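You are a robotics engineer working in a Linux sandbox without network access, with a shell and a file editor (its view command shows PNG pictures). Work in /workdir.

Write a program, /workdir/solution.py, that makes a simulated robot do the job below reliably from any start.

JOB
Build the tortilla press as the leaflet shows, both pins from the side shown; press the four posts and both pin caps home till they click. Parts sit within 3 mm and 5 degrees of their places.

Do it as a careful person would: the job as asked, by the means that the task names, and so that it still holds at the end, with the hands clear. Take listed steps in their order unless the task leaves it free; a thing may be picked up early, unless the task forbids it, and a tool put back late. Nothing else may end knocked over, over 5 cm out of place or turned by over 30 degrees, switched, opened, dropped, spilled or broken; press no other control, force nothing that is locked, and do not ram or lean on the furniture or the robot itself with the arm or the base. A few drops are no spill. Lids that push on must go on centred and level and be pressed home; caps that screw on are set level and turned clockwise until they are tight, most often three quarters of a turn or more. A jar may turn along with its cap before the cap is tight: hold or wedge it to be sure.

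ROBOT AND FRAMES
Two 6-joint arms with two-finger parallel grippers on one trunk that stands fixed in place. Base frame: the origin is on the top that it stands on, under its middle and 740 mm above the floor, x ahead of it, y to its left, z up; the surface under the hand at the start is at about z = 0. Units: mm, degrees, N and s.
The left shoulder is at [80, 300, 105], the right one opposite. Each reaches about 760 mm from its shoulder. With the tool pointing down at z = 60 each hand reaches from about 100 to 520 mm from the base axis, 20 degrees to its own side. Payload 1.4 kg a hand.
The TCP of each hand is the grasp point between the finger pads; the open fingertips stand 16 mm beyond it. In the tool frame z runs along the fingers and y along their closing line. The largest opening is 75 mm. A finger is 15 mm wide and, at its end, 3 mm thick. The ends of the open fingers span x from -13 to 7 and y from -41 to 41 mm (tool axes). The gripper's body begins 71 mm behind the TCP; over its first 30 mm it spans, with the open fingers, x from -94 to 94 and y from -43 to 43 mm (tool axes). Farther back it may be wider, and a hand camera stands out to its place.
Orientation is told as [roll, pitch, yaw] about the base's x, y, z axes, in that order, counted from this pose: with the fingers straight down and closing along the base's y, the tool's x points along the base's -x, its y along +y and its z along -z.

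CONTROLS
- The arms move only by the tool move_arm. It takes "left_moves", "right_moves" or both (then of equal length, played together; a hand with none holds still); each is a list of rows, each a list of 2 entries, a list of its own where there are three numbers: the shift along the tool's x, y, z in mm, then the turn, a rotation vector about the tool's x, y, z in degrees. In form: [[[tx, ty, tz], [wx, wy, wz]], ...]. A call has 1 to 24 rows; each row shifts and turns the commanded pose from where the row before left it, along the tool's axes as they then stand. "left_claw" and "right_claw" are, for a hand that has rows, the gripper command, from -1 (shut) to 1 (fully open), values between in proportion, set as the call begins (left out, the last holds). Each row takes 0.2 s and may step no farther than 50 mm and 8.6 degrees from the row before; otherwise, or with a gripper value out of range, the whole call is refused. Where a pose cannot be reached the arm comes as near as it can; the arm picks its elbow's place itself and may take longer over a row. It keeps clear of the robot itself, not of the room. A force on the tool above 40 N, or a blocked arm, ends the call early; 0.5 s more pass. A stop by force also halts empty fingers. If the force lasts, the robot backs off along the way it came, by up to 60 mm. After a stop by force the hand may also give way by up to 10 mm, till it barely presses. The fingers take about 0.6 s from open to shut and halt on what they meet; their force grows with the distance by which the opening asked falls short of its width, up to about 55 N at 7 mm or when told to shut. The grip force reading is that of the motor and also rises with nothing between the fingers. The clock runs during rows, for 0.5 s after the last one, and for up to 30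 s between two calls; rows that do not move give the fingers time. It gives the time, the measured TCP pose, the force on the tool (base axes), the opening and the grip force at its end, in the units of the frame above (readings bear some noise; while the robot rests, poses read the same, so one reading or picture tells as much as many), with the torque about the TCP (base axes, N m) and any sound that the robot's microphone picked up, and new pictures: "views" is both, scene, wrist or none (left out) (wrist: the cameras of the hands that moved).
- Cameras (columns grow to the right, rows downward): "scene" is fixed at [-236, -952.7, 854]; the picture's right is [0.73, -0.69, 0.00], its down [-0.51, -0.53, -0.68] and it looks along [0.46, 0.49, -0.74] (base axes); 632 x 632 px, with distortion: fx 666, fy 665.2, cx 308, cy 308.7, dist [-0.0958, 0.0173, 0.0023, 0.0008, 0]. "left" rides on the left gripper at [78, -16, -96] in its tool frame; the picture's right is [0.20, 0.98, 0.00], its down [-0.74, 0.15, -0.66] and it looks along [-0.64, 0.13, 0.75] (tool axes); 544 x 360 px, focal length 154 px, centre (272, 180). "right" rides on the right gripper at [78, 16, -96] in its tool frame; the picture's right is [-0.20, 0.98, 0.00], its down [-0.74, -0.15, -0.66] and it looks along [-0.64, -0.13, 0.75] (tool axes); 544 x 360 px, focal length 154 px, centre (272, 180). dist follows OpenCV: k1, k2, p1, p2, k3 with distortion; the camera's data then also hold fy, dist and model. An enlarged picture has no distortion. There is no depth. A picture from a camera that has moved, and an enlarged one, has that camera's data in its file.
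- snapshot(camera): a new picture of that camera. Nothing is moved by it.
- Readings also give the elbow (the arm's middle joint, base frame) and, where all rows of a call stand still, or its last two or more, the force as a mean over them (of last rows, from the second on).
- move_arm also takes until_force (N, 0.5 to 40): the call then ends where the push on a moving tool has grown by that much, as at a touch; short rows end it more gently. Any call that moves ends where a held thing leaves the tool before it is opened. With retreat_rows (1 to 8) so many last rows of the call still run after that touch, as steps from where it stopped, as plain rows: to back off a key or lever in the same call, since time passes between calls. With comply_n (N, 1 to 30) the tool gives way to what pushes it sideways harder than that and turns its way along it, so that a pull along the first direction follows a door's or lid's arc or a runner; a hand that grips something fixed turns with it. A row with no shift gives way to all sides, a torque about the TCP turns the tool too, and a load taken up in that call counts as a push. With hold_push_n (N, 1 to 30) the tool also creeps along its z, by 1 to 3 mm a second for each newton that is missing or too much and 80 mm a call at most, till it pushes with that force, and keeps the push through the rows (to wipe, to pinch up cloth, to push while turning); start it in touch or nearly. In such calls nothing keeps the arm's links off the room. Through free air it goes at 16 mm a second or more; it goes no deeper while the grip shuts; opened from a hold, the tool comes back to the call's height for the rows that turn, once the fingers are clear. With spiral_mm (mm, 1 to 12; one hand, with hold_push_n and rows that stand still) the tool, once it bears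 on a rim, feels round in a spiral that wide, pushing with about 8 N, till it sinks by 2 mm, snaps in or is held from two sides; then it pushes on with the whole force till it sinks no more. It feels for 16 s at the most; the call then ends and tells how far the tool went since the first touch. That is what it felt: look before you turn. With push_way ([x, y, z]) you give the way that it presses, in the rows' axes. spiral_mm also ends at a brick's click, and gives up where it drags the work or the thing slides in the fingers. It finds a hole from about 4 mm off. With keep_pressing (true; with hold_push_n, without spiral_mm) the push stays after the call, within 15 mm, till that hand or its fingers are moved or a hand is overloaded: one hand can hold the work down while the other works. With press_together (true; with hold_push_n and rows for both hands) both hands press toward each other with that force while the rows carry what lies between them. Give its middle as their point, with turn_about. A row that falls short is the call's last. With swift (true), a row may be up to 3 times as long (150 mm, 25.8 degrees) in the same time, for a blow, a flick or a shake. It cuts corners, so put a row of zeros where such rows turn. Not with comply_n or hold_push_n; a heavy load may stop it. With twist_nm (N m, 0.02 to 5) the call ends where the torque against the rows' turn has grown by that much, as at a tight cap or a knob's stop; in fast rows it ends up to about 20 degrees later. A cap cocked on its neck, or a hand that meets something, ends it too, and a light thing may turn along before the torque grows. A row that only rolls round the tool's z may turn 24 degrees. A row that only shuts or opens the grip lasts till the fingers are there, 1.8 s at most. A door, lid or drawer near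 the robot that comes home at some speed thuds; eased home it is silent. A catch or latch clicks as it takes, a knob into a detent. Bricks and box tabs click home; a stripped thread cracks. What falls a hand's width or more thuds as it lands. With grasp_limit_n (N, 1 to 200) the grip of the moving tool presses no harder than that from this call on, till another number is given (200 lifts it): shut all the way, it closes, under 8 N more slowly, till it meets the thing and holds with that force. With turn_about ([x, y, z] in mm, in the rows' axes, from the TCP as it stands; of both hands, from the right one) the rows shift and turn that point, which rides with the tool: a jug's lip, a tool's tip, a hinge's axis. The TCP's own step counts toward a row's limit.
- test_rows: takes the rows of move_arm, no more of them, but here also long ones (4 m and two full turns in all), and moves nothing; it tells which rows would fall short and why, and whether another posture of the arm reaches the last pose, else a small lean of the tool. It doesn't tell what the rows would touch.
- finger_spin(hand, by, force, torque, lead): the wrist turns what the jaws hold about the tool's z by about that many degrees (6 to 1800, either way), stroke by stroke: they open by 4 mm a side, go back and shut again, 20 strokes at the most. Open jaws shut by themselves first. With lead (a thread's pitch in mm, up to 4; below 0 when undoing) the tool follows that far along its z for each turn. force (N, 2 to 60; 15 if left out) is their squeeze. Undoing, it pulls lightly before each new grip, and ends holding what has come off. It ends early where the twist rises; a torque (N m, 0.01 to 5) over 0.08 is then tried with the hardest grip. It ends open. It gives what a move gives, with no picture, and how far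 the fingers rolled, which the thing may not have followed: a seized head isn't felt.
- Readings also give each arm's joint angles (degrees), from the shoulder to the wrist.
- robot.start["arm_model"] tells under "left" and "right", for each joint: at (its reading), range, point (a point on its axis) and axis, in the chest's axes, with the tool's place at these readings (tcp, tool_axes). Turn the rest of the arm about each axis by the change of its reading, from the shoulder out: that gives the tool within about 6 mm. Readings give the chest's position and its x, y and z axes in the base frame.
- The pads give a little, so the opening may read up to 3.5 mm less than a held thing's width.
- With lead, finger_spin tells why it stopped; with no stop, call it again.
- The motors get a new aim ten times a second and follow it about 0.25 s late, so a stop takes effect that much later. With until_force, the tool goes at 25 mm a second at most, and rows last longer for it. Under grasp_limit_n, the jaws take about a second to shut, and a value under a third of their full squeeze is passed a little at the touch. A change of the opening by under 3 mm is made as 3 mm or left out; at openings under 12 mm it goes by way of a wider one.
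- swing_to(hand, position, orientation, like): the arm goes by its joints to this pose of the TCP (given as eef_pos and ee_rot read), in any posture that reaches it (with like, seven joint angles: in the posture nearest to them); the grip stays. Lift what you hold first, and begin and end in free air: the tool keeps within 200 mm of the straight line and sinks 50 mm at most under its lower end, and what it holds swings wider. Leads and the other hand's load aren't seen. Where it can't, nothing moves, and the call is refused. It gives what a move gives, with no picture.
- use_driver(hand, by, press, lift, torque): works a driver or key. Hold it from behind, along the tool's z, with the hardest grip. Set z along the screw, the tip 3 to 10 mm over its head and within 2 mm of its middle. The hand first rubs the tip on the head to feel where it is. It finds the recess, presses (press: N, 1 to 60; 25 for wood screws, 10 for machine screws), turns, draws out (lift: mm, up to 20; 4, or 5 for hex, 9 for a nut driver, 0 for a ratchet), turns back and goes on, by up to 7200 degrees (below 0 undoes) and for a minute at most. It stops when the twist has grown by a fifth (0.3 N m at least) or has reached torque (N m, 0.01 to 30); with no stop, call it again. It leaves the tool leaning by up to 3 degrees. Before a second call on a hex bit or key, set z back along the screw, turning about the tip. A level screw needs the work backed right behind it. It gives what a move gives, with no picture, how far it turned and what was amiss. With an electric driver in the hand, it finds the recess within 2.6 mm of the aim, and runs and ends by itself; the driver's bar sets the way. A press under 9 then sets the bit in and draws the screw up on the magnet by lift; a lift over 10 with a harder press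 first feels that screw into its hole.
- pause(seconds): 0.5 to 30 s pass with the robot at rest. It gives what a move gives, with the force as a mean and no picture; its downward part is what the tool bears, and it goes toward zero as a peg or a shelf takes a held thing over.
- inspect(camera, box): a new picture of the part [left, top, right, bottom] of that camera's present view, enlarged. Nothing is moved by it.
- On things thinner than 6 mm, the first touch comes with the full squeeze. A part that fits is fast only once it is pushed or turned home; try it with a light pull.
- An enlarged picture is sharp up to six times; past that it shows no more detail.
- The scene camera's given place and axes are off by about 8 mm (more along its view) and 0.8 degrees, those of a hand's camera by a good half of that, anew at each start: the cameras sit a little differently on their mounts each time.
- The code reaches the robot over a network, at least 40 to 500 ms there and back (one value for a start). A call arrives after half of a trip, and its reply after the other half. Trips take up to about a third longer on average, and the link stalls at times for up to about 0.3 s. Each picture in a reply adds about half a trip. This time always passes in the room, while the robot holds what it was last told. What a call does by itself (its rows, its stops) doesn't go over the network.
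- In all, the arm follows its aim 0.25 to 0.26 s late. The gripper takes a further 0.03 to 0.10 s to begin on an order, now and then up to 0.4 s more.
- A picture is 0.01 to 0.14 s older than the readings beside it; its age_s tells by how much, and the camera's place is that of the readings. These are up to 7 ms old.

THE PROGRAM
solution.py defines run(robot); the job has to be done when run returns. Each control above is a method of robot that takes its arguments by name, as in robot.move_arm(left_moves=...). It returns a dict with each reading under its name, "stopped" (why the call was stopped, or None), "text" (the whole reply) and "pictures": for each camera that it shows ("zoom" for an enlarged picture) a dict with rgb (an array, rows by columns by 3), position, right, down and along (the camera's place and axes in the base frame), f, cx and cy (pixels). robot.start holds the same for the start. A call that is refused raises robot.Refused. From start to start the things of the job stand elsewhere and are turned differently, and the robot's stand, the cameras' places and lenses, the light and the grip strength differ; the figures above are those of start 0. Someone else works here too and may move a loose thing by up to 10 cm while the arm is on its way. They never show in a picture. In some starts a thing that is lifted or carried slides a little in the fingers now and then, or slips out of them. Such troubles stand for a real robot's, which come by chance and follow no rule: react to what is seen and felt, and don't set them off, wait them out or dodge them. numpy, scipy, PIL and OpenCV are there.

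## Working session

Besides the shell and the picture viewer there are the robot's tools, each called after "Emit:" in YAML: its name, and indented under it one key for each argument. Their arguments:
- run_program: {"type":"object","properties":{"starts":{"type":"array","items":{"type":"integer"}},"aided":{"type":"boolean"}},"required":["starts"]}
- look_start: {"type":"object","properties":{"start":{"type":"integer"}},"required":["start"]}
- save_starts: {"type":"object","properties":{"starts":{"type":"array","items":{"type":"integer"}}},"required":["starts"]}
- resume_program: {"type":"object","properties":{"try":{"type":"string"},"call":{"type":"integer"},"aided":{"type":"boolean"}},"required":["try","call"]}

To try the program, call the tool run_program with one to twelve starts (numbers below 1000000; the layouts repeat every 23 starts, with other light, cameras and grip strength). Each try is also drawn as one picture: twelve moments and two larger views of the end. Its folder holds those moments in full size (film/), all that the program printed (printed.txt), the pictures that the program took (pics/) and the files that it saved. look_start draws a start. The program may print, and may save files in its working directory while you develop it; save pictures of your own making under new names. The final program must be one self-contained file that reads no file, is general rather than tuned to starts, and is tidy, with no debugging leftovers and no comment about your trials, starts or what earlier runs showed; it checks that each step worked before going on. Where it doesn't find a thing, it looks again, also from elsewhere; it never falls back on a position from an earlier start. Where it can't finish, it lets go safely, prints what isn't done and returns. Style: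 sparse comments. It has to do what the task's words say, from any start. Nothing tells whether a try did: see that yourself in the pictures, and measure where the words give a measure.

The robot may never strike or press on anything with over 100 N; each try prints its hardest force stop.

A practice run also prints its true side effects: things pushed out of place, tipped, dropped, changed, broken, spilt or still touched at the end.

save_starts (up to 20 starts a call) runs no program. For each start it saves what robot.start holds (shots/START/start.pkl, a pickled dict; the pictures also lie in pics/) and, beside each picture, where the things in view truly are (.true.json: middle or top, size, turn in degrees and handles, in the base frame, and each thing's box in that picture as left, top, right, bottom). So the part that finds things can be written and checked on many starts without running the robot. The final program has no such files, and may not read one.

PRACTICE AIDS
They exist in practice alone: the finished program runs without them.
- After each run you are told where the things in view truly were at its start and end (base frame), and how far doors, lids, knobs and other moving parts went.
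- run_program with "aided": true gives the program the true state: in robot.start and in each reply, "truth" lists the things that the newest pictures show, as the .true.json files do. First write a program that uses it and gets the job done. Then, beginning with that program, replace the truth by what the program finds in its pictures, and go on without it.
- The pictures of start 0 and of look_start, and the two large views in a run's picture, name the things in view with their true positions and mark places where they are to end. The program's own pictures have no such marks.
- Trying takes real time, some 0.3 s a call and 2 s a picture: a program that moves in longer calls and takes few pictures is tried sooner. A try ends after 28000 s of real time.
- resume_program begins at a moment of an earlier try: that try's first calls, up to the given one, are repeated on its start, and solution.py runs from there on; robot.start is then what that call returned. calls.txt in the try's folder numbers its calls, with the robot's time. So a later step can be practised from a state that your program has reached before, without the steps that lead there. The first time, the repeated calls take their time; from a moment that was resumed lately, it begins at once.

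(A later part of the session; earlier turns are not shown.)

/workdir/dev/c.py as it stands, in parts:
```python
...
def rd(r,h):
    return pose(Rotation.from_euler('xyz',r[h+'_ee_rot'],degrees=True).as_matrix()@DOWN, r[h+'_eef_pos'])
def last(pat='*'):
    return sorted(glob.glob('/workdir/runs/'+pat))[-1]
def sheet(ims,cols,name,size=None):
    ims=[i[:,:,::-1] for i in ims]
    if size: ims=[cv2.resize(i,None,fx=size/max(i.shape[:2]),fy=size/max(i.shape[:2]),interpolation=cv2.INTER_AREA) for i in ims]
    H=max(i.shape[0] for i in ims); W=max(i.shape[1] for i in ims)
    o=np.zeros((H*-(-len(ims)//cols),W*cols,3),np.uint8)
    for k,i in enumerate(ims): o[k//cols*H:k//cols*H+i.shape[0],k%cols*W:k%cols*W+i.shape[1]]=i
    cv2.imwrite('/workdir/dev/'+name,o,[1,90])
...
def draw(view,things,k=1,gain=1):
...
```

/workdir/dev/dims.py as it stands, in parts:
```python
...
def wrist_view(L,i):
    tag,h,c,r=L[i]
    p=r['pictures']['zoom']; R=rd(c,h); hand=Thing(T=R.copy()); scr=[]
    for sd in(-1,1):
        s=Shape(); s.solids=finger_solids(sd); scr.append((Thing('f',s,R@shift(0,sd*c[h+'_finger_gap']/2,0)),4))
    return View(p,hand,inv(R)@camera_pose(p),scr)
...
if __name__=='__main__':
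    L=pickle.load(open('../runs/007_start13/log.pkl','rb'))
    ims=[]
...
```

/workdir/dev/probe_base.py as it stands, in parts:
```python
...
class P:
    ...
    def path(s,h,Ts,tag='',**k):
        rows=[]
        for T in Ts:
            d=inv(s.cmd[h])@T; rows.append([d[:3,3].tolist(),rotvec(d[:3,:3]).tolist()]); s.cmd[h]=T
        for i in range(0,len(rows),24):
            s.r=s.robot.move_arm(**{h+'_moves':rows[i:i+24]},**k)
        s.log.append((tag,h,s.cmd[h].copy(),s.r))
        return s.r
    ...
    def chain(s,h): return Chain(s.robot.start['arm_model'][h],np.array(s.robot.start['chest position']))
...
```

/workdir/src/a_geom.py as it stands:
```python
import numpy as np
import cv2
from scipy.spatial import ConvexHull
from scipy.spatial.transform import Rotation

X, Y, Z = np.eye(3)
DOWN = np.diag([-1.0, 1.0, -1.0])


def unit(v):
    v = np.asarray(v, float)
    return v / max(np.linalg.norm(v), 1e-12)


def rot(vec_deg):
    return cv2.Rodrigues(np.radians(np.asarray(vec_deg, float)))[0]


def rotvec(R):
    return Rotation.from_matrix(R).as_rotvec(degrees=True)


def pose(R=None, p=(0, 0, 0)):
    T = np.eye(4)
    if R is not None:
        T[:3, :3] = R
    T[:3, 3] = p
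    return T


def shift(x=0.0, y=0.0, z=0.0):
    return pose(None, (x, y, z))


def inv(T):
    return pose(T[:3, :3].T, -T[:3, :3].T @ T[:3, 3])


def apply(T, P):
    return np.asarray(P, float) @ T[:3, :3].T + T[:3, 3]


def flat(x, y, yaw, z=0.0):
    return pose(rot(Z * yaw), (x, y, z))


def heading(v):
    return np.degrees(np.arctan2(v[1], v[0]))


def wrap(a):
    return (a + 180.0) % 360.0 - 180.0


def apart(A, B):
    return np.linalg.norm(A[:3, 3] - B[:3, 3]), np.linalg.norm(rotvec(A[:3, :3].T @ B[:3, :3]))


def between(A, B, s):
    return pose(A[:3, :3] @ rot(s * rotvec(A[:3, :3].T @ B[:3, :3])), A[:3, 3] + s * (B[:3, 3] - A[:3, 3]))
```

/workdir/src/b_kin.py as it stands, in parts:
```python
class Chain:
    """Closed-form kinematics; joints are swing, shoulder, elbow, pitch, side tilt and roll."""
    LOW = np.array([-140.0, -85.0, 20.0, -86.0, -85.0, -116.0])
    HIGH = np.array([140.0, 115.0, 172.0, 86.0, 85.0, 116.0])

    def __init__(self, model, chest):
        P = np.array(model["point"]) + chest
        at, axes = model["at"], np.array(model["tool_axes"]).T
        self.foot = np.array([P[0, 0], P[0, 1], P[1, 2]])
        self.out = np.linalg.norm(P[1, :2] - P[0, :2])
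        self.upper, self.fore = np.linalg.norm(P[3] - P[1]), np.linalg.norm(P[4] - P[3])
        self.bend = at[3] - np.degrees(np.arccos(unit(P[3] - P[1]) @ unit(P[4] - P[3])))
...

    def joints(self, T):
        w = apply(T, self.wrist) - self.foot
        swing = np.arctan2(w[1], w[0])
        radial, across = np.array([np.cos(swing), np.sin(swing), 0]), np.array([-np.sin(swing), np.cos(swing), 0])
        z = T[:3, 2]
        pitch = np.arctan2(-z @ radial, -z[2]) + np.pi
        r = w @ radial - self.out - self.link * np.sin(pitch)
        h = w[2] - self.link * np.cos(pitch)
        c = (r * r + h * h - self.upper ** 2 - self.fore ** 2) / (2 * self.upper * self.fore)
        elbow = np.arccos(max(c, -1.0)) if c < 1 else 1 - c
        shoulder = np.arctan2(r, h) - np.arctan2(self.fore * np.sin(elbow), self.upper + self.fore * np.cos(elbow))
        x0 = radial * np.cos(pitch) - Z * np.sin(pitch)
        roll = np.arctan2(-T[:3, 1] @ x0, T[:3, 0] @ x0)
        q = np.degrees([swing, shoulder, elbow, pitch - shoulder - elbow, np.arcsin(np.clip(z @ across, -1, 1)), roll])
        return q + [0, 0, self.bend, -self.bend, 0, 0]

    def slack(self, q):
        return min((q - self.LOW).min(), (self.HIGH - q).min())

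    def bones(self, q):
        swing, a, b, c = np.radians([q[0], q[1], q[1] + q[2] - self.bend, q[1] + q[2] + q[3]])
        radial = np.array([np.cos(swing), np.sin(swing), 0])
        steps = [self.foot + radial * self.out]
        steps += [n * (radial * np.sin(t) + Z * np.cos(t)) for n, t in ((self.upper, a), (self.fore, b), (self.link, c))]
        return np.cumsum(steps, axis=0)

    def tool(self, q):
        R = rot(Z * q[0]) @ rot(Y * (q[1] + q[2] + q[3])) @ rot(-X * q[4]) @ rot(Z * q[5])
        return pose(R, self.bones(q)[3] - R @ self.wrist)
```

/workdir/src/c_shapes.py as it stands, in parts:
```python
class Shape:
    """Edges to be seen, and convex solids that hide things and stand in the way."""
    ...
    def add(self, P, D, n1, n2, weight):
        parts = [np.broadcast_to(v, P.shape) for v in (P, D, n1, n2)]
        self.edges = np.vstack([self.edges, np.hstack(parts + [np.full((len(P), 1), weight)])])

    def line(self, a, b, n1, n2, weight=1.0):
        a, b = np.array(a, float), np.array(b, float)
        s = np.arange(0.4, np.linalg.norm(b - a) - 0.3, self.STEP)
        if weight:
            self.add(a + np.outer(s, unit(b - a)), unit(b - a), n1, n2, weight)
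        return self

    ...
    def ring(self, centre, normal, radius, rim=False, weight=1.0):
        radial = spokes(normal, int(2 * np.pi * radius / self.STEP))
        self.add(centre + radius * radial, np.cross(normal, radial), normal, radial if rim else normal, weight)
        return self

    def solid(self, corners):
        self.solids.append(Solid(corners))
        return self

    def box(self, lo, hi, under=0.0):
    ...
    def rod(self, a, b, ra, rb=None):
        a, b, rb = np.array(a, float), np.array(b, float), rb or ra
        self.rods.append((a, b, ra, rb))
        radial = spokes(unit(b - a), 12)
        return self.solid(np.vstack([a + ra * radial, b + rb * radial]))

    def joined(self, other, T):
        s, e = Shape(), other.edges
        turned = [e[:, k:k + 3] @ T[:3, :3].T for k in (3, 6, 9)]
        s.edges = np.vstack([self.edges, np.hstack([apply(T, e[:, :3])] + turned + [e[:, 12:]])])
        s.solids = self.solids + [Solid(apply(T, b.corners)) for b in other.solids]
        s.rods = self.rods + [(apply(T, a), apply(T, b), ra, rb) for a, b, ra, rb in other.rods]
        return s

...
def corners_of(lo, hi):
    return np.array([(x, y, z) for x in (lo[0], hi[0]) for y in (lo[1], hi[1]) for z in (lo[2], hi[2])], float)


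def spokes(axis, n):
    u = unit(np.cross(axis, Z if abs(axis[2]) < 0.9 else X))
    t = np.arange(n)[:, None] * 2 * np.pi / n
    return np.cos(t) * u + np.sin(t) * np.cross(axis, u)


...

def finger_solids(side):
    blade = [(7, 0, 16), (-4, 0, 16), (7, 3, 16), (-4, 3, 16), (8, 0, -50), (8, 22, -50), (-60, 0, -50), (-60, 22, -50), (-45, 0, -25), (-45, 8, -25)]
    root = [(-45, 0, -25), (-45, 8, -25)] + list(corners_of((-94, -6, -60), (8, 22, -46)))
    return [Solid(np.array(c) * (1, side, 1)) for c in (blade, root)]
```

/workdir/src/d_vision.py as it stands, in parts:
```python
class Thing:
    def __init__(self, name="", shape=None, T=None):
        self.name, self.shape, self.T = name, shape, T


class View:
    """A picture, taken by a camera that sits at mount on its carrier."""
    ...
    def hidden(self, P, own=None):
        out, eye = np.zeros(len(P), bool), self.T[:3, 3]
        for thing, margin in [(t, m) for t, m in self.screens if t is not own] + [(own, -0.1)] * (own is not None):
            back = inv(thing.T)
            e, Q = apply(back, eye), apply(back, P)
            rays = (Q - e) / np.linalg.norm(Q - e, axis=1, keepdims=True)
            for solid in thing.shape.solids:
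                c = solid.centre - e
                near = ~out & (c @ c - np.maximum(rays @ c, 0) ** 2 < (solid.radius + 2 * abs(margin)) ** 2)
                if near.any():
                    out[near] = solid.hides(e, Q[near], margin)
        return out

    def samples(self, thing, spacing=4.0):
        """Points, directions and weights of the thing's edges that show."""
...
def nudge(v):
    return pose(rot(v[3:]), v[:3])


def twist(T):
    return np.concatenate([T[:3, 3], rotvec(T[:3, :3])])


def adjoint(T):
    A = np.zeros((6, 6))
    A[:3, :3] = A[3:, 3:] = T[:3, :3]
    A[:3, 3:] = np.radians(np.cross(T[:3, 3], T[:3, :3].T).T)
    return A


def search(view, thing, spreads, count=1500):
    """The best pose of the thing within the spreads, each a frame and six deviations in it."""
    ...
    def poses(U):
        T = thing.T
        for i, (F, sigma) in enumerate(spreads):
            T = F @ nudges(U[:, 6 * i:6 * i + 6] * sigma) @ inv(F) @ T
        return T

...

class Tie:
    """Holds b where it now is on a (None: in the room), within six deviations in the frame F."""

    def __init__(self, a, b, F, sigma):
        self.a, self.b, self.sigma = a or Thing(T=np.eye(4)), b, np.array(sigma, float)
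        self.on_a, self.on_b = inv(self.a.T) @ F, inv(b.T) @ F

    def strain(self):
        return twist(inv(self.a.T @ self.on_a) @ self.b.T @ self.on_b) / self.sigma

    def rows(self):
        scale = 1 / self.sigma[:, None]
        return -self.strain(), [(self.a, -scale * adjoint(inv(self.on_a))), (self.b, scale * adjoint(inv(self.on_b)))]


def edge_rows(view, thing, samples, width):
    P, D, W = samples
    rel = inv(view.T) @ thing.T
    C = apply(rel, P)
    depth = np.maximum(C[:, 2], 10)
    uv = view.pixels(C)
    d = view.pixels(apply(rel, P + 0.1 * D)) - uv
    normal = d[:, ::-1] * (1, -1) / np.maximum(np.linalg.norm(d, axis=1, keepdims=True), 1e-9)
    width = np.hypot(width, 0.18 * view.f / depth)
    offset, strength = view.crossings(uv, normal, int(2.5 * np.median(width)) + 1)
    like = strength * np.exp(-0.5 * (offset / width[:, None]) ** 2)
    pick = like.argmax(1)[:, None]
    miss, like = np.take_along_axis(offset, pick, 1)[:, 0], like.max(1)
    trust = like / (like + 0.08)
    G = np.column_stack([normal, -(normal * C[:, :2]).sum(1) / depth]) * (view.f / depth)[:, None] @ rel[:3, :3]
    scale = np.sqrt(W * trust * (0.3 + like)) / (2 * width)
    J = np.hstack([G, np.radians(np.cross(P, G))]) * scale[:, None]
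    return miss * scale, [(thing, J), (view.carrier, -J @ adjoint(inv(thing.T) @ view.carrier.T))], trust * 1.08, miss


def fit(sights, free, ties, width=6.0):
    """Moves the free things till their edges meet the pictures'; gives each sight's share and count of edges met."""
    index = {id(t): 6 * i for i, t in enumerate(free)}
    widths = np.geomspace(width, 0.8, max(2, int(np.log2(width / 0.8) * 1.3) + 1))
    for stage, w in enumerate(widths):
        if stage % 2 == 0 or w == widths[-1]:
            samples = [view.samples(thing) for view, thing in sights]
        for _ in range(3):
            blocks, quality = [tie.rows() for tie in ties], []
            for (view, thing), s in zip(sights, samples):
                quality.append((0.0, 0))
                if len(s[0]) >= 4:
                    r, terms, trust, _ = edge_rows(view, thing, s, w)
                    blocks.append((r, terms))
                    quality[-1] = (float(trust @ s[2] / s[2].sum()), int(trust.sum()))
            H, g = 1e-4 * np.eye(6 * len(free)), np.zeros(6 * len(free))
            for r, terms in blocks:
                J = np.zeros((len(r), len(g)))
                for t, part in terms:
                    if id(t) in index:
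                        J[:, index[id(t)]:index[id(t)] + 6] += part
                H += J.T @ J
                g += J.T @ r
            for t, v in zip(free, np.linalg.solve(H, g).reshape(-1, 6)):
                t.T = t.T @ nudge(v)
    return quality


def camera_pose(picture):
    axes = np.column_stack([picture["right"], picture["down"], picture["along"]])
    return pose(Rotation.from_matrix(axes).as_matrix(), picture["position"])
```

View /workdir/dev/o.jpg

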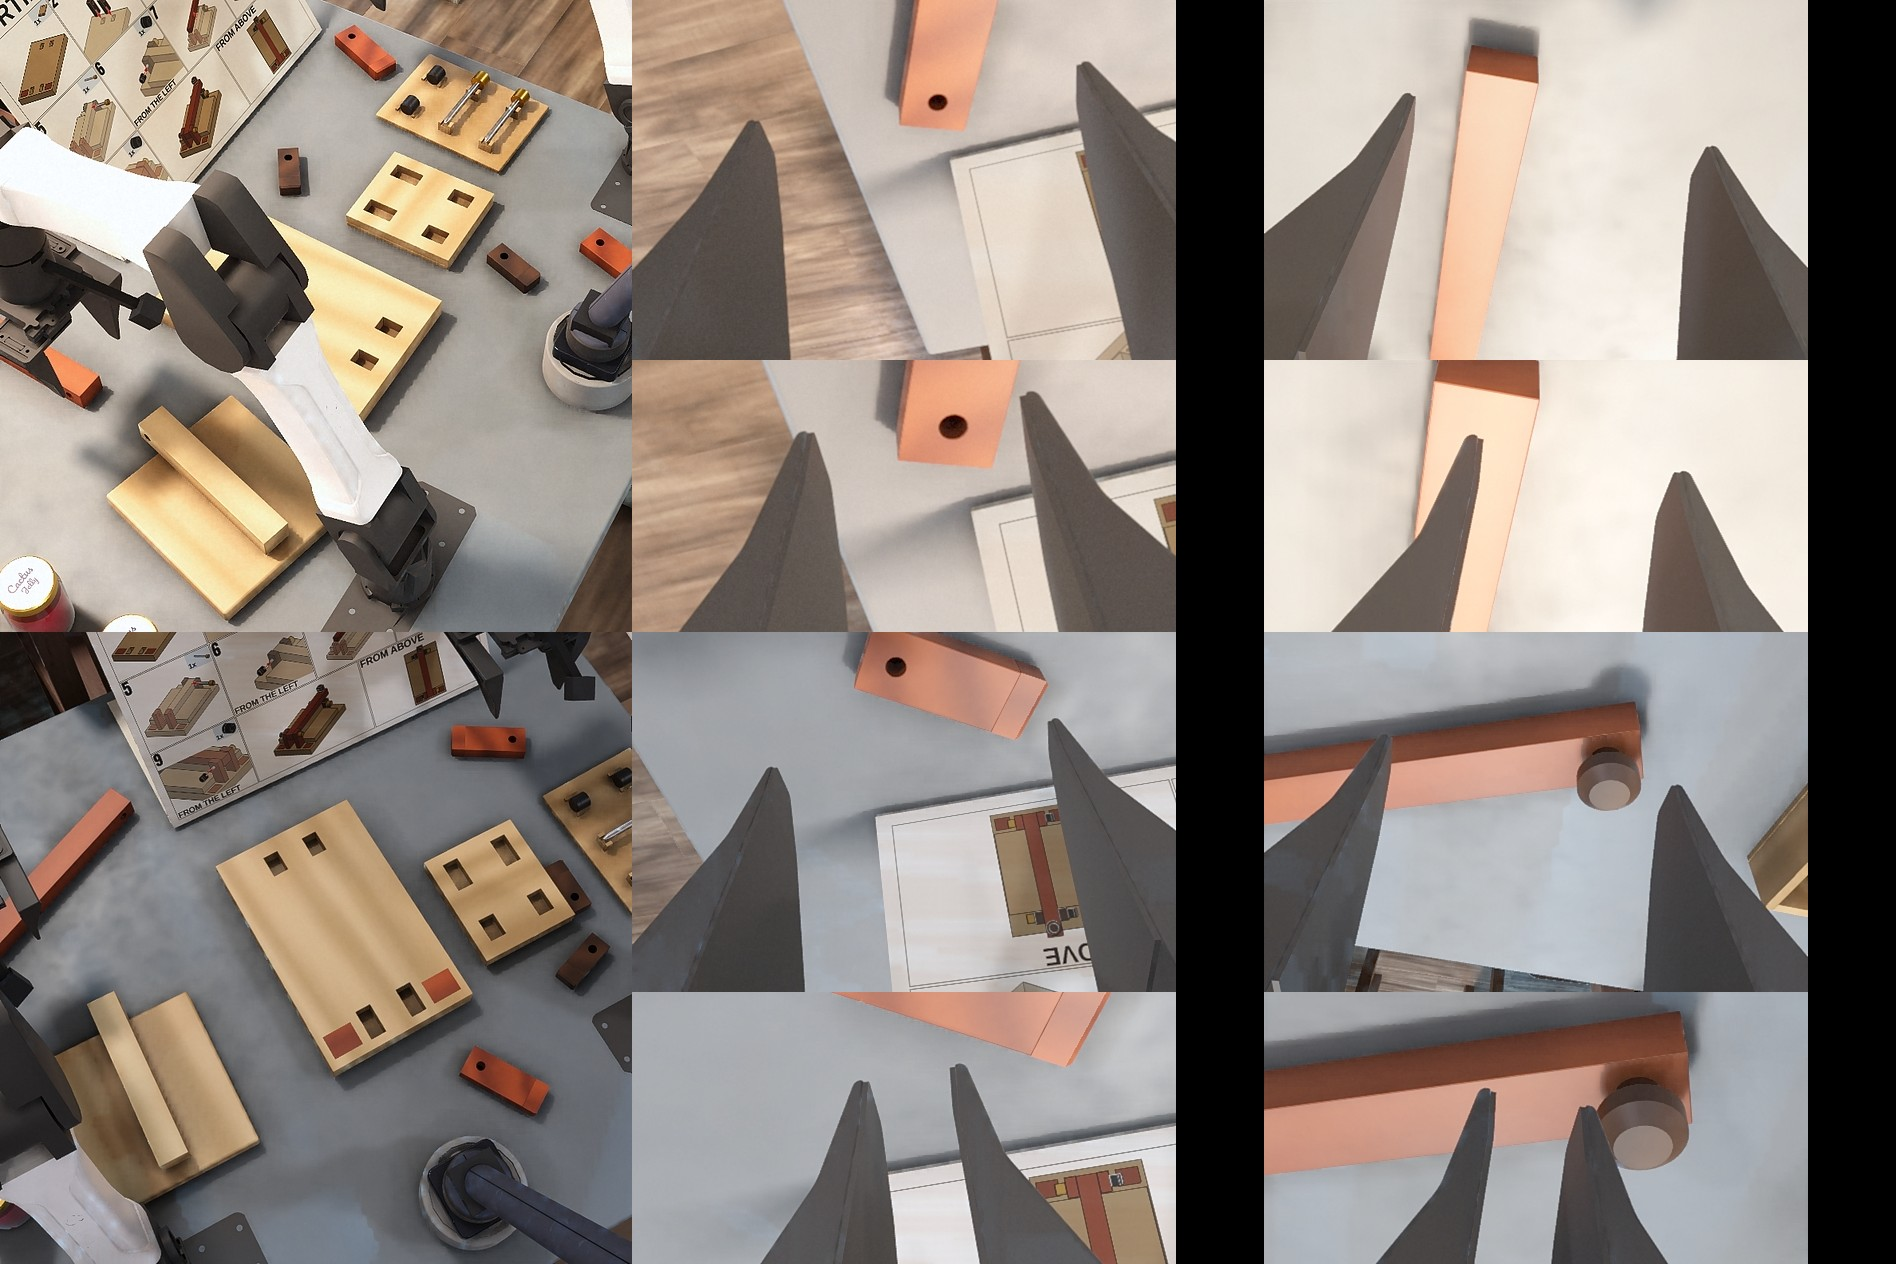

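```bash
cd /workdir/dev; cat > t4.py <<'E'
from c import *
def finger(side,t0,t1,z1,t2,xb,xe,yi,zt,yb):
    s=Shape(); m=np.array([1,side,1.]); o=side*Y
    out=[(5.5,t0,zt),(6.3,t1,z1),(7,t2,-40)]
    for a,b in zip(out,out[1:]): s.line(m*a,m*b,X,o)
    s.line(m*(5.5,0,zt),m*(5.5,t0,zt),X,Z,4.0)
    s.line(m*(5.5,0,zt),m*(7,yi,-40),X,-o)
    s.line(m*(4,0,16),m*(xb,0,16),Z,-o,2.0).line(m*(xb,0,16),m*(xe,yb,-20),unit((-1,0,1)),-o)
    return s
P=dict(t0=2.5,t1=7,z1=-12,t2=16,xb=-7,xe=-43,yi=0.5,zt=15.5,yb=0.3)
C=[]
for st in (21,14):
    L=pickle.load(open(last(f'008*start{st}')+'/log.pkl','rb'))
    for h in ('right','left'):
        V=[]
        for e in L:
            if e[0]=='fingers' and e[1]==h:
                p=e[3]['pictures']['zoom']; V.append((View(p,Thing(T=np.eye(4)),inv(rd(e[2],h))@camera_pose(p)),e[2][h+'_finger_gap']))
        cam=V[0][0].carrier
        for v,g in V: v.carrier=cam
        C.append((cam,V,Tie(None,cam,V[0][0].T,[5,5,8,.4,.4,.4])))
def jaws(P,g): return Thing('j',Shape().joined(finger(1,**P),shift(0,g/2)).joined(finger(-1,**P),shift(0,-g/2)),np.eye(4))
for cam,V,tie in C:
    v,g=V[0]; cam.T=inv(search(v,jaws(P,g),[(v.T,np.array([4,4,6,.4,.4,.4]))]))
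    fit([(v,jaws(P,g)) for v,g in V],[cam],[tie],8)
def cost(P):
    c=0
    for cam,V,tie in C:
        S=[(v,jaws(P,g)) for v,g in V]; fit(S,[cam],[tie],2.5)
        for v,t in S:
            s=v.samples(t,1.5); m=edge_rows(v,t,s,3.0)[3]; c+=(s[2]*m**2/(m**2+6)).sum()/s[2].sum()
        c+=.004*(tie.strain()**2).sum()
    return c/12
best=cost(P); print(best)
for st in (1,1,.5,.25):
    for k in P:
        for sg in(1,-1):
            while True:
                Q=dict(P); Q[k]+=sg*st*(2 if k in('z1','xe') else 1); c=cost(Q)
                if c<best-2e-4: best,P=c,Q
                else: break
cost(P); print(best,P)
for cam,V,tie in C: print(tie.strain()*tie.sigma, inv(cam.T)[:3,3])
sheet([draw(v,[jaws(P,g)],1,1.6) for cam,V,t in C[:2] for v,g in V],3,'o.jpg')
E
time python3 t4.py
```

```text
0.3305872441406269
0.14531242080650417 {'t0': 3.0, 't1': 7.25, 'z1': -11.5, 't2': 18.75, 'xb': -5.5, 'xe': -34.0, 'yi': 2.0, 'zt': 15.75, 'yb': 0.55}
[-3.5  1.7 12.7 -0.1  0.3  0.1] [ 9.1  4.9 -8.2]
[-5.7 -3.5  1.6 -0.3 -0.5 -0.2] [ 0.3  6.9 -3.1]
[-1.6 -0.1 -8.5 -0.1 -0.1  0. ] [-5.7  0.6  6.5]
[-0.1 -4.9 -3.9 -0.1  0.4 -0.2] [-6.1  0.5 -0. ]
real	0m14.939s
user	0m14.879s
sys	0m0.212s
```

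View /workdir/dev/o.jpg

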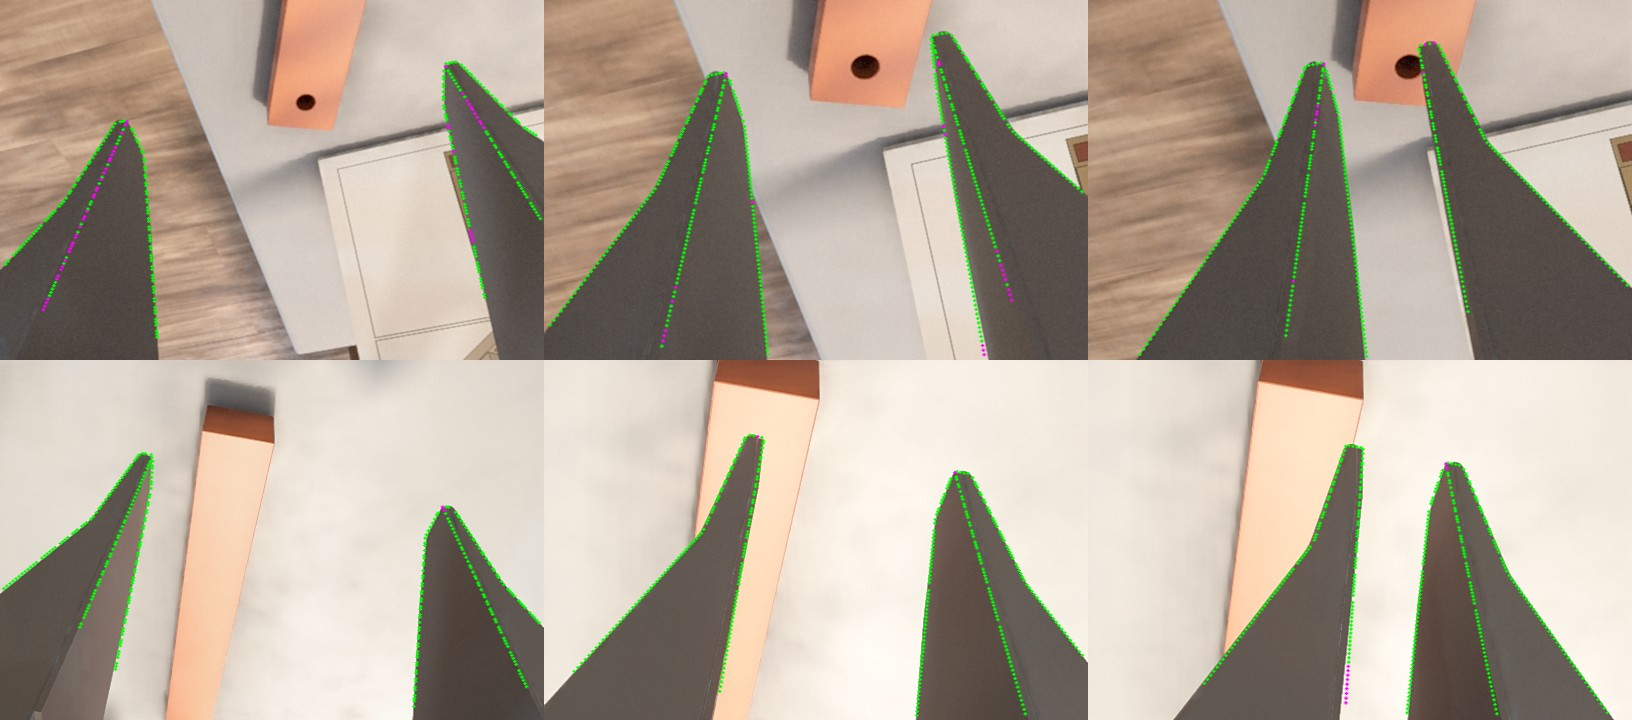

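```bash
cd /workdir
python3 - <<'E'
s=open('src/c_shapes.py').read()
i=s.index('def finger_solids')
s=s[:i]+'''def crate_shape():
    return Shape().box((-173.5, -104, 0), (173.5, 104, 40))


def jar_shape():
    return Shape().rod(4 * Z, 82 * Z, 28).ring(82 * Z, Z, 27, True)


def leaflet_shape():
    C = np.array([(-96, -210, 1), (-96, 210, 1), (96, 210, 265), (96, -210, 265)], float)
    s, front = Shape(), unit((-264, 0, 192))
    for i in range(4):
        s.line(C[i - 1], C[i], front, front)
    return s.solid(np.vstack([C, C * (1, 1, 0)]))


def beam(a, b, radius):
    radial = radius * spokes(unit(np.subtract(b, a)), 8)
    return np.vstack([a + radial, b + radial])


@lru_cache(maxsize=None)
def finger_shape(side):
    s, m, out = Shape(), np.array([1.0, side, 1.0]), side * Y
    back = m * [(5.5, 3, 15.7), (6.3, 7.2, -11.5), (7, 18.7, -40)]
    s.line(back[0], back[1], X, out).line(back[1], back[2], X, out).line(m * (5.5, 0, 15.7), back[0], X, Z, 4.0)
    s.line(m * (4, 0, 16), m * (-5.5, 0, 16), Z, -out, 2.0).line(m * (-5.5, 0, 16), m * (-34, 0.5, -20), unit(Z - X), -out)
    tip = [(6, 0, 16), (-6.5, 0, 16), (6, 3, 16), (-6.5, 3, 16)]
    knee = [(6.5, 0.5, -11.5), (-31, 0.5, -11.5), (6.5, 7.2, -11.5), (-31, 7.2, -11.5)]
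    heel = [(8, 1, -44), (8, 21, -44), (-72, 1, -42), (-72, 20, -42)]
    return s.solid(m * (tip + knee)).solid(m * (knee + heel)).solid(m * corners_of((-92, 0, -60), (8, 24, -44)))


def gripper_shape(gap):
    s = Shape().joined(finger_shape(1), shift(0, gap / 2)).joined(finger_shape(-1), shift(0, -gap / 2))
    return s.solid(corners_of((-94, -43, -76), (4, 43, -56))).solid(beam((-44, 0, -76), (-44, 0, -195), 32))


@lru_cache(maxsize=None)
def gripper_balls(gap, camera_y):
    """The gripper as balls (x, y, z, radius); those of the fingertips come first."""
    rows = []
    for z, back, thick in ((16, -6.5, 3), (9, -13, 4), (1, -20, 5.3), (-11, -31, 7.2), (-22, -45, 12), (-33, -60, 16), (-45, -92, 22), (-58, -92, 24)):
        for x in np.linspace(back, 6.5, int(np.ceil((6.5 - back) / 11)) + 1):
            rows += [(x, side * (gap / 2 + y), z, 0) for side in (-1, 1) for y in (0, thick)]
    rows += [(x, y, -68, 11) for x in np.linspace(-83, -7, 5) for y in np.linspace(-33, 33, 5)]
    rows += [(-44, 0, z, 31) for z in range(-90, -181, -22)] + [(-82, 0, -90, 18)]
    rows += [(x, camera_y * x / 78, -103, 7) for x in range(0, 70, 12)] + [(78, camera_y, -96, 18)]
    return np.array(rows, float)
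'''
open('src/c_shapes.py','w').write(s)
s=open('src/a_geom.py').read()
s=s.replace('import numpy as np\nimport cv2\n','from functools import lru_cache\n\nimport cv2\nimport numpy as np\n')
open('src/a_geom.py','w').write(s)

s=open('src/b_kin.py').read()
i=s.index('    def joints'); j=s.index('    def bones')
s=s[:i]+'''    def joints(self, T):
        """Takes one pose or many; one that is too far gives an elbow below its range."""
        w = T[..., :3, :3] @ self.wrist + T[..., :3, 3] - self.foot
        swing = np.arctan2(w[..., 1], w[..., 0])
        cos, sin = np.cos(swing)[..., None], np.sin(swing)[..., None]
        radial, across, up = cos * T[..., 0, :3] + sin * T[..., 1, :3], cos * T[..., 1, :3] - sin * T[..., 0, :3], T[..., 2, :3]
        pitch = np.arctan2(-radial[..., 2], -up[..., 2]) + np.pi
        r = np.hypot(w[..., 0], w[..., 1]) - self.out - self.link * np.sin(pitch)
        h = w[..., 2] - self.link * np.cos(pitch)
        c = (r * r + h * h - self.upper ** 2 - self.fore ** 2) / (2 * self.upper * self.fore)
        elbow = np.where(c < 1, np.arccos(np.clip(c, -1, 1)), 1 - c)
        shoulder = np.arctan2(r, h) - np.arctan2(self.fore * np.sin(elbow), self.upper + self.fore * np.cos(elbow))
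        level = radial * np.cos(pitch)[..., None] - up * np.sin(pitch)[..., None]
        tilt, roll = np.arcsin(np.clip(across[..., 2], -1, 1)), np.arctan2(-level[..., 1], level[..., 0])
        q = np.degrees(np.stack([swing, shoulder, elbow, pitch - shoulder - elbow, tilt, roll], -1))
        return q + [0, 0, self.bend, -self.bend, 0, 0]

    def slack(self, q):
        return np.minimum(q - self.LOW, self.HIGH - q).min(-1)

'''+s[j:]
s=s.replace("[-140.0, -85.0, 20.0, -86.0, -85.0, -116.0]","[-140.0, -70.0, 24.0, -87.0, -72.0, -117.0]").replace("[140.0, 115.0, 172.0, 86.0, 85.0, 116.0]","[140.0, 115.0, 165.0, 87.0, 72.0, 117.0]")
open('src/b_kin.py','w').write(s)

s=open('src/d_vision.py').read()
i=s.index('class Tie'); j=s.index('def edge_rows')
s=s[:i]+'''def root_of(sigma):
    return np.diag(np.asarray(sigma, float)) if np.ndim(sigma) == 1 else sigma


class Tie:
    """Holds b where it now is on a (None: in the room), within six deviations in the frame F."""

    def __init__(self, a, b, F, sigma):
        self.a, self.b, self.stiffness = a or Thing(T=np.eye(4)), b, np.linalg.inv(root_of(sigma))
        self.on_a, self.on_b = inv(self.a.T) @ F, inv(b.T) @ F

    def strain(self):
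        return self.stiffness @ twist(inv(self.a.T @ self.on_a) @ self.b.T @ self.on_b)

    def rows(self):
        a, b = (self.stiffness @ adjoint(inv(F)) for F in (self.on_a, self.on_b))
        return -self.strain(), [(self.a, -a), (self.b, b)]


'''+s[j:]
s=s.replace("U[:, 6 * i:6 * i + 6] * sigma","U[:, 6 * i:6 * i + 6] @ root_of(sigma).T")
s=s.replace("""                t.T = t.T @ nudge(v)
    return quality""","""                t.T = t.T @ nudge(v)
    covariance = np.linalg.inv(H)
    for i, t in enumerate(free):
        t.covariance = covariance[6 * i:6 * i + 6, 6 * i:6 * i + 6]
    return quality""")
s=s.replace("self.name, self.shape, self.T = name, shape, T\n","self.name, self.shape, self.T, self.covariance = name, shape, T, None\n")
s=s.replace("""                if near.any():
""","""                if near.any() and solid.distance(e) > margin + 12:
""")
open('src/d_vision.py','w').write(s)
E
cat > src/e_arm.py <<'E'


class Trouble(Exception):
    """A step went wrong and may be tried again."""


class Arm:
    """Moves a hand in true poses; a filter learns from the pictures how these differ from the readings."""
    LASTING = [1.5, 1.5, 1.5, 2.5, 2.5, 2.5, 10, 10, 3, 0.25, 0.3, 0.7, 0.8]
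    PASSING = np.array([0.3, 0.25, 0.3, 0.4, 0.4, 0.4])
    PLAY = np.array([0.12, 0.03, 0.04, 0.1, 0.1, 0.1])

    def __init__(self, cell, side):
        start = cell.robot.start
        self.cell, self.side, self.sign = cell, side, 1 if side == "left" else -1
        self.chain = Chain(start["arm_model"][side], np.array(start["chest position"]))
        self.errors = np.zeros(19)
        self.doubt = np.diag(np.concatenate([self.LASTING, self.PASSING]) ** 2)
        self.hand, self.limbs = Thing(side + " hand"), Thing(side + " arm", T=np.eye(4))
        self.held = self.grip = self.q = self.gap = self.picture_T = None
        self.take_readings(start)
        self.aim = self.read
        self.mount = inv(self.read) @ camera_pose(cell.picture(side))
        self.camera_y = -16 * self.sign

    def take_readings(self, reply):
        R = Rotation.from_euler("xyz", reply[self.side + "_ee_rot"], degrees=True).as_matrix() @ DOWN
        self.read = pose(R, reply[self.side + "_eef_pos"])
        self.force = np.array(reply[self.side + "_force"])
        q, gap = self.chain.joints(self.read), reply[self.side + "_finger_gap"]
        travel = 0 if self.q is None else np.linalg.norm(q - self.q)
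        if travel > 0.25:
            keep = np.concatenate([np.ones(13), np.exp(-travel / 120 - (self.PLAY / self.PASSING) ** 2 / 2)])
            self.errors *= keep
            self.doubt *= np.outer(keep, keep)
            self.doubt[13:, 13:] += np.diag((1 - keep[13:] ** 2) * self.PASSING ** 2)
        if self.gap is None or abs(gap - self.gap) > 0.15:
            self.gap, self.hand.shape = gap, gripper_shape(max(gap, 0))
        self.q = q
        self.set_hand(self.true_pose(q, self.errors))

    def set_hand(self, T):
        self.hand.T = T
        if self.held:
            self.held.T = T @ self.grip

    def joint_errors(self, q, errors):
        lever = np.cumsum((np.sin(np.radians(np.cumsum(q[1:4]) - [0, self.chain.bend, 0])) * [2.6, 2.5, 1.3])[::-1])[::-1]
        sideways = np.sin(np.radians(q[4])) * np.cos(np.radians(q[1:4].sum()))
        return errors[:6] + errors[13:] + np.concatenate([[0], errors[9:13] * [lever[0] - 3, lever[1] - 2, lever[2], sideways], [0]])

    def true_pose(self, q, errors):
        return shift(*errors[6:9]) @ self.chain.tool(q + self.joint_errors(q, errors))

    def joints_for(self, T):
        true = self.chain.joints(shift(*-self.errors[6:9]) @ T)
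        return true - self.joint_errors(true - self.errors[:6], self.errors)

    def rough_joints(self, T):
        return self.chain.joints(shift(*-self.errors[6:9]) @ T) - self.errors[:6]

    def sensitivity(self):
        back = inv(self.true_pose(self.q, self.errors))
        return np.column_stack([10 * twist(back @ self.true_pose(self.q, self.errors + 0.1 * d)) for d in np.eye(19)])

    def spread(self):
        J = self.sensitivity()
        return np.linalg.cholesky(J @ self.doubt @ J.T + 1e-4 * np.eye(6))

    def loosen(self, times):
        self.doubt[13:, 13:] += np.diag((times * self.PASSING) ** 2)

    def learn(self):
        """Takes in the hand's pose as just fitted."""
        J, seen = self.sensitivity(), self.hand.T
        if self.held:
            self.grip = inv(seen) @ self.held.T
        S = J @ self.doubt @ J.T + 1e-4 * np.eye(6)
        K = self.doubt @ J.T @ np.linalg.inv(S)
        for _ in range(2):
            self.errors = self.errors + K @ twist(inv(self.true_pose(self.q, self.errors)) @ seen)
        self.doubt = self.doubt - K @ (S - self.hand.covariance) @ K.T
        self.loosen(0.1)
        self.set_hand(self.true_pose(self.q, self.errors))

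    def bones(self, q):
        return self.chain.bones(q + self.errors[:6]) + self.errors[6:9]

    def balls(self, T, gap, q=None):
        """Gripper and limbs as balls in the room."""
        q = self.rough_joints(T) if q is None else q
        own, b = gripper_balls(int(round(gap)), self.camera_y), self.bones(q)
        s = np.linspace(0, 1, 8)[1:, None]
        motor = b[3] - 45 * (rot(Z * q[0]) @ rot(Y * q[1:4].sum()))[:, 0]
        centres = np.vstack([apply(T, own[:, :3]), b[0] + s * (b[1] - b[0]), b[1] + s * (b[2] - b[1]), motor])
        return centres, np.concatenate([own[:, 3], [42] * 6, [55, 60, 55], [45] * 5, [40]])

    def dress(self):
        b, s = self.bones(self.q), Shape()
        motor = self.balls(self.hand.T, self.gap, self.q)[0][-1]
        for corners in (beam(b[0] * (1, 1, 0), b[0] + 30 * Z, 52), beam(b[0], b[1], 44), beam(b[1] - 0.2 * (b[2] - b[1]), b[2], 52),
                        beam(b[2], motor, 42), apply(self.hand.T, beam((-20, 0, -108), (94, self.camera_y, -96), 14))):
            s.solid(corners)
        self.limbs.shape = s

    def rows_to(self, aims):
        rows = []
        for T in aims:
            step = twist(inv(self.aim) @ T)
            rows.append([step[:3].tolist(), step[3:].tolist()])
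            self.aim = T
        return rows

    def send(self, aims, gap=None, touching=False, **options):
        """Runs through poses given as they are read; in free air the next move starts from the reading."""
        if gap is not None:
            options[self.side + "_claw"] = float(np.clip(gap / 37.5 - 1, -1, 1))
        for i in range(0, len(aims), 24):
            reply = self.cell.move(**{self.side + "_moves": self.rows_to(aims[i:i + 24])}, **options)
            if reply["stopped"]:
                break
        if reply["stopped"] or not touching:
            self.aim = self.read
        return reply

    def aim_for(self, T):
        q = self.joints_for(T)
        if self.chain.slack(q) < -3:
            raise Trouble(f"the {self.side} hand cannot reach its aim")
        return self.chain.tool(q)

    def line_to(self, end, pace):
        distance, angle = apart(self.aim, end)
        return [between(self.aim, end, s) for s in eased(max(distance / pace, angle / 6))]

    def glide(self, T, pace=16, **options):
        return self.send(self.line_to(self.aim_for(T), pace), **options)

    def settle(self, T, pace=16, within=0.6):
        for _ in range(3):
            if self.glide(T, pace)["stopped"]:
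                raise Trouble(f"the {self.side} hand was stopped")
            if apart(self.hand.T, T)[0] < within:
                break

    def follow(self, path, gap=None):
        dense = np.vstack([np.linspace(a, b, 2 + int(np.abs(b - a).max() / 2)) for a, b in zip(path, path[1:])])
        poses = [self.chain.tool(q) for q in dense]
        pace = 32 if self.held else 44
        effort = [max(*np.divide(apart(A, B), (pace, 7.8)), np.abs(b - a).max() / 12) for A, B, a, b in zip(poses, poses[1:], dense, dense[1:])]
        length = np.concatenate([[0], np.cumsum(np.add(effort, 1e-6))])
        at = length[-1] * eased(length[-1])
        self.aim = self.read
        return self.send([self.chain.tool(q) for q in np.column_stack([np.interp(at, length, j) for j in dense.T])], gap)

    def set_gap(self, gap):
        self.send([self.aim] * 2, gap, touching=True)


def eased(length):
    """Fractions of a way that is so many full steps long, starting and ending gently."""
    n = 1
    while True:
        k = np.arange(n)
        steps = np.minimum(1, np.minimum(0.5 * (k + 1), 0.3 * (n - k)))
        if steps.sum() >= length:
            return np.cumsum(steps) / steps.sum()
        n += 1
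E
cd dev; python3 -c "
from c import *
def back(p,u,z):
    d=p['along']+p['right']*(u[0]-p['cx'])/p['f']+p['down']*(u[1]-p['cy'])/p['f']
    return p['position']+d*(z-p['position'][2])/d[2]
ims=[]
for s in (1,8,22,9):
    p=pickle.load(open(f'../shots/{s}/start.pkl','rb'))['pictures']['scene']
    K=np.array([[p['f'],0,p['cx']],[0,p['fy'],p['cy']],[0,0,1]]); p['rgb']=cv2.undistort(p['rgb'],K,p['dist'])
    print(p['model'],p['dist'].tolist(),p['fy']/p['f'])
    v=View(p,Thing(T=camera_pose(p)),np.eye(4))
    import json
    T=json.load(open(f'../shots/{s}/pics/000_scene.true.json'))['things']
    th=[Thing('m',Shape().rod(0*Z,40*Z,50).rod(40*Z,900*Z,20).ring(0*Z,Z,50),shift(0,0))]
    for t in T:
        f={'gift crate':crate_shape,'cactus jelly jar':jar_shape,'tortilla press leaflet':leaflet_shape}.get(t['name'])
        if f: th.append(Thing('',f(),flat(*t['centre'][:2],t['yaw']+90)))
    ims.append(draw(v,th))
sheet(ims[:3],3,'o.jpg')
"
```

```text
radial [-0.0958, 0.0173, 0.0023, 0.0008, 0.0] 0.9989081266573077
radial [-0.0958, 0.0173, 0.0023, 0.0008, 0.0] 0.9988860598345004
radial [-0.0958, 0.0173, 0.0023, 0.0008, 0.0] 0.9989830015981405
radial [-0.0958, 0.0173, 0.0023, 0.0008, 0.0] 0.998839757638262
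```

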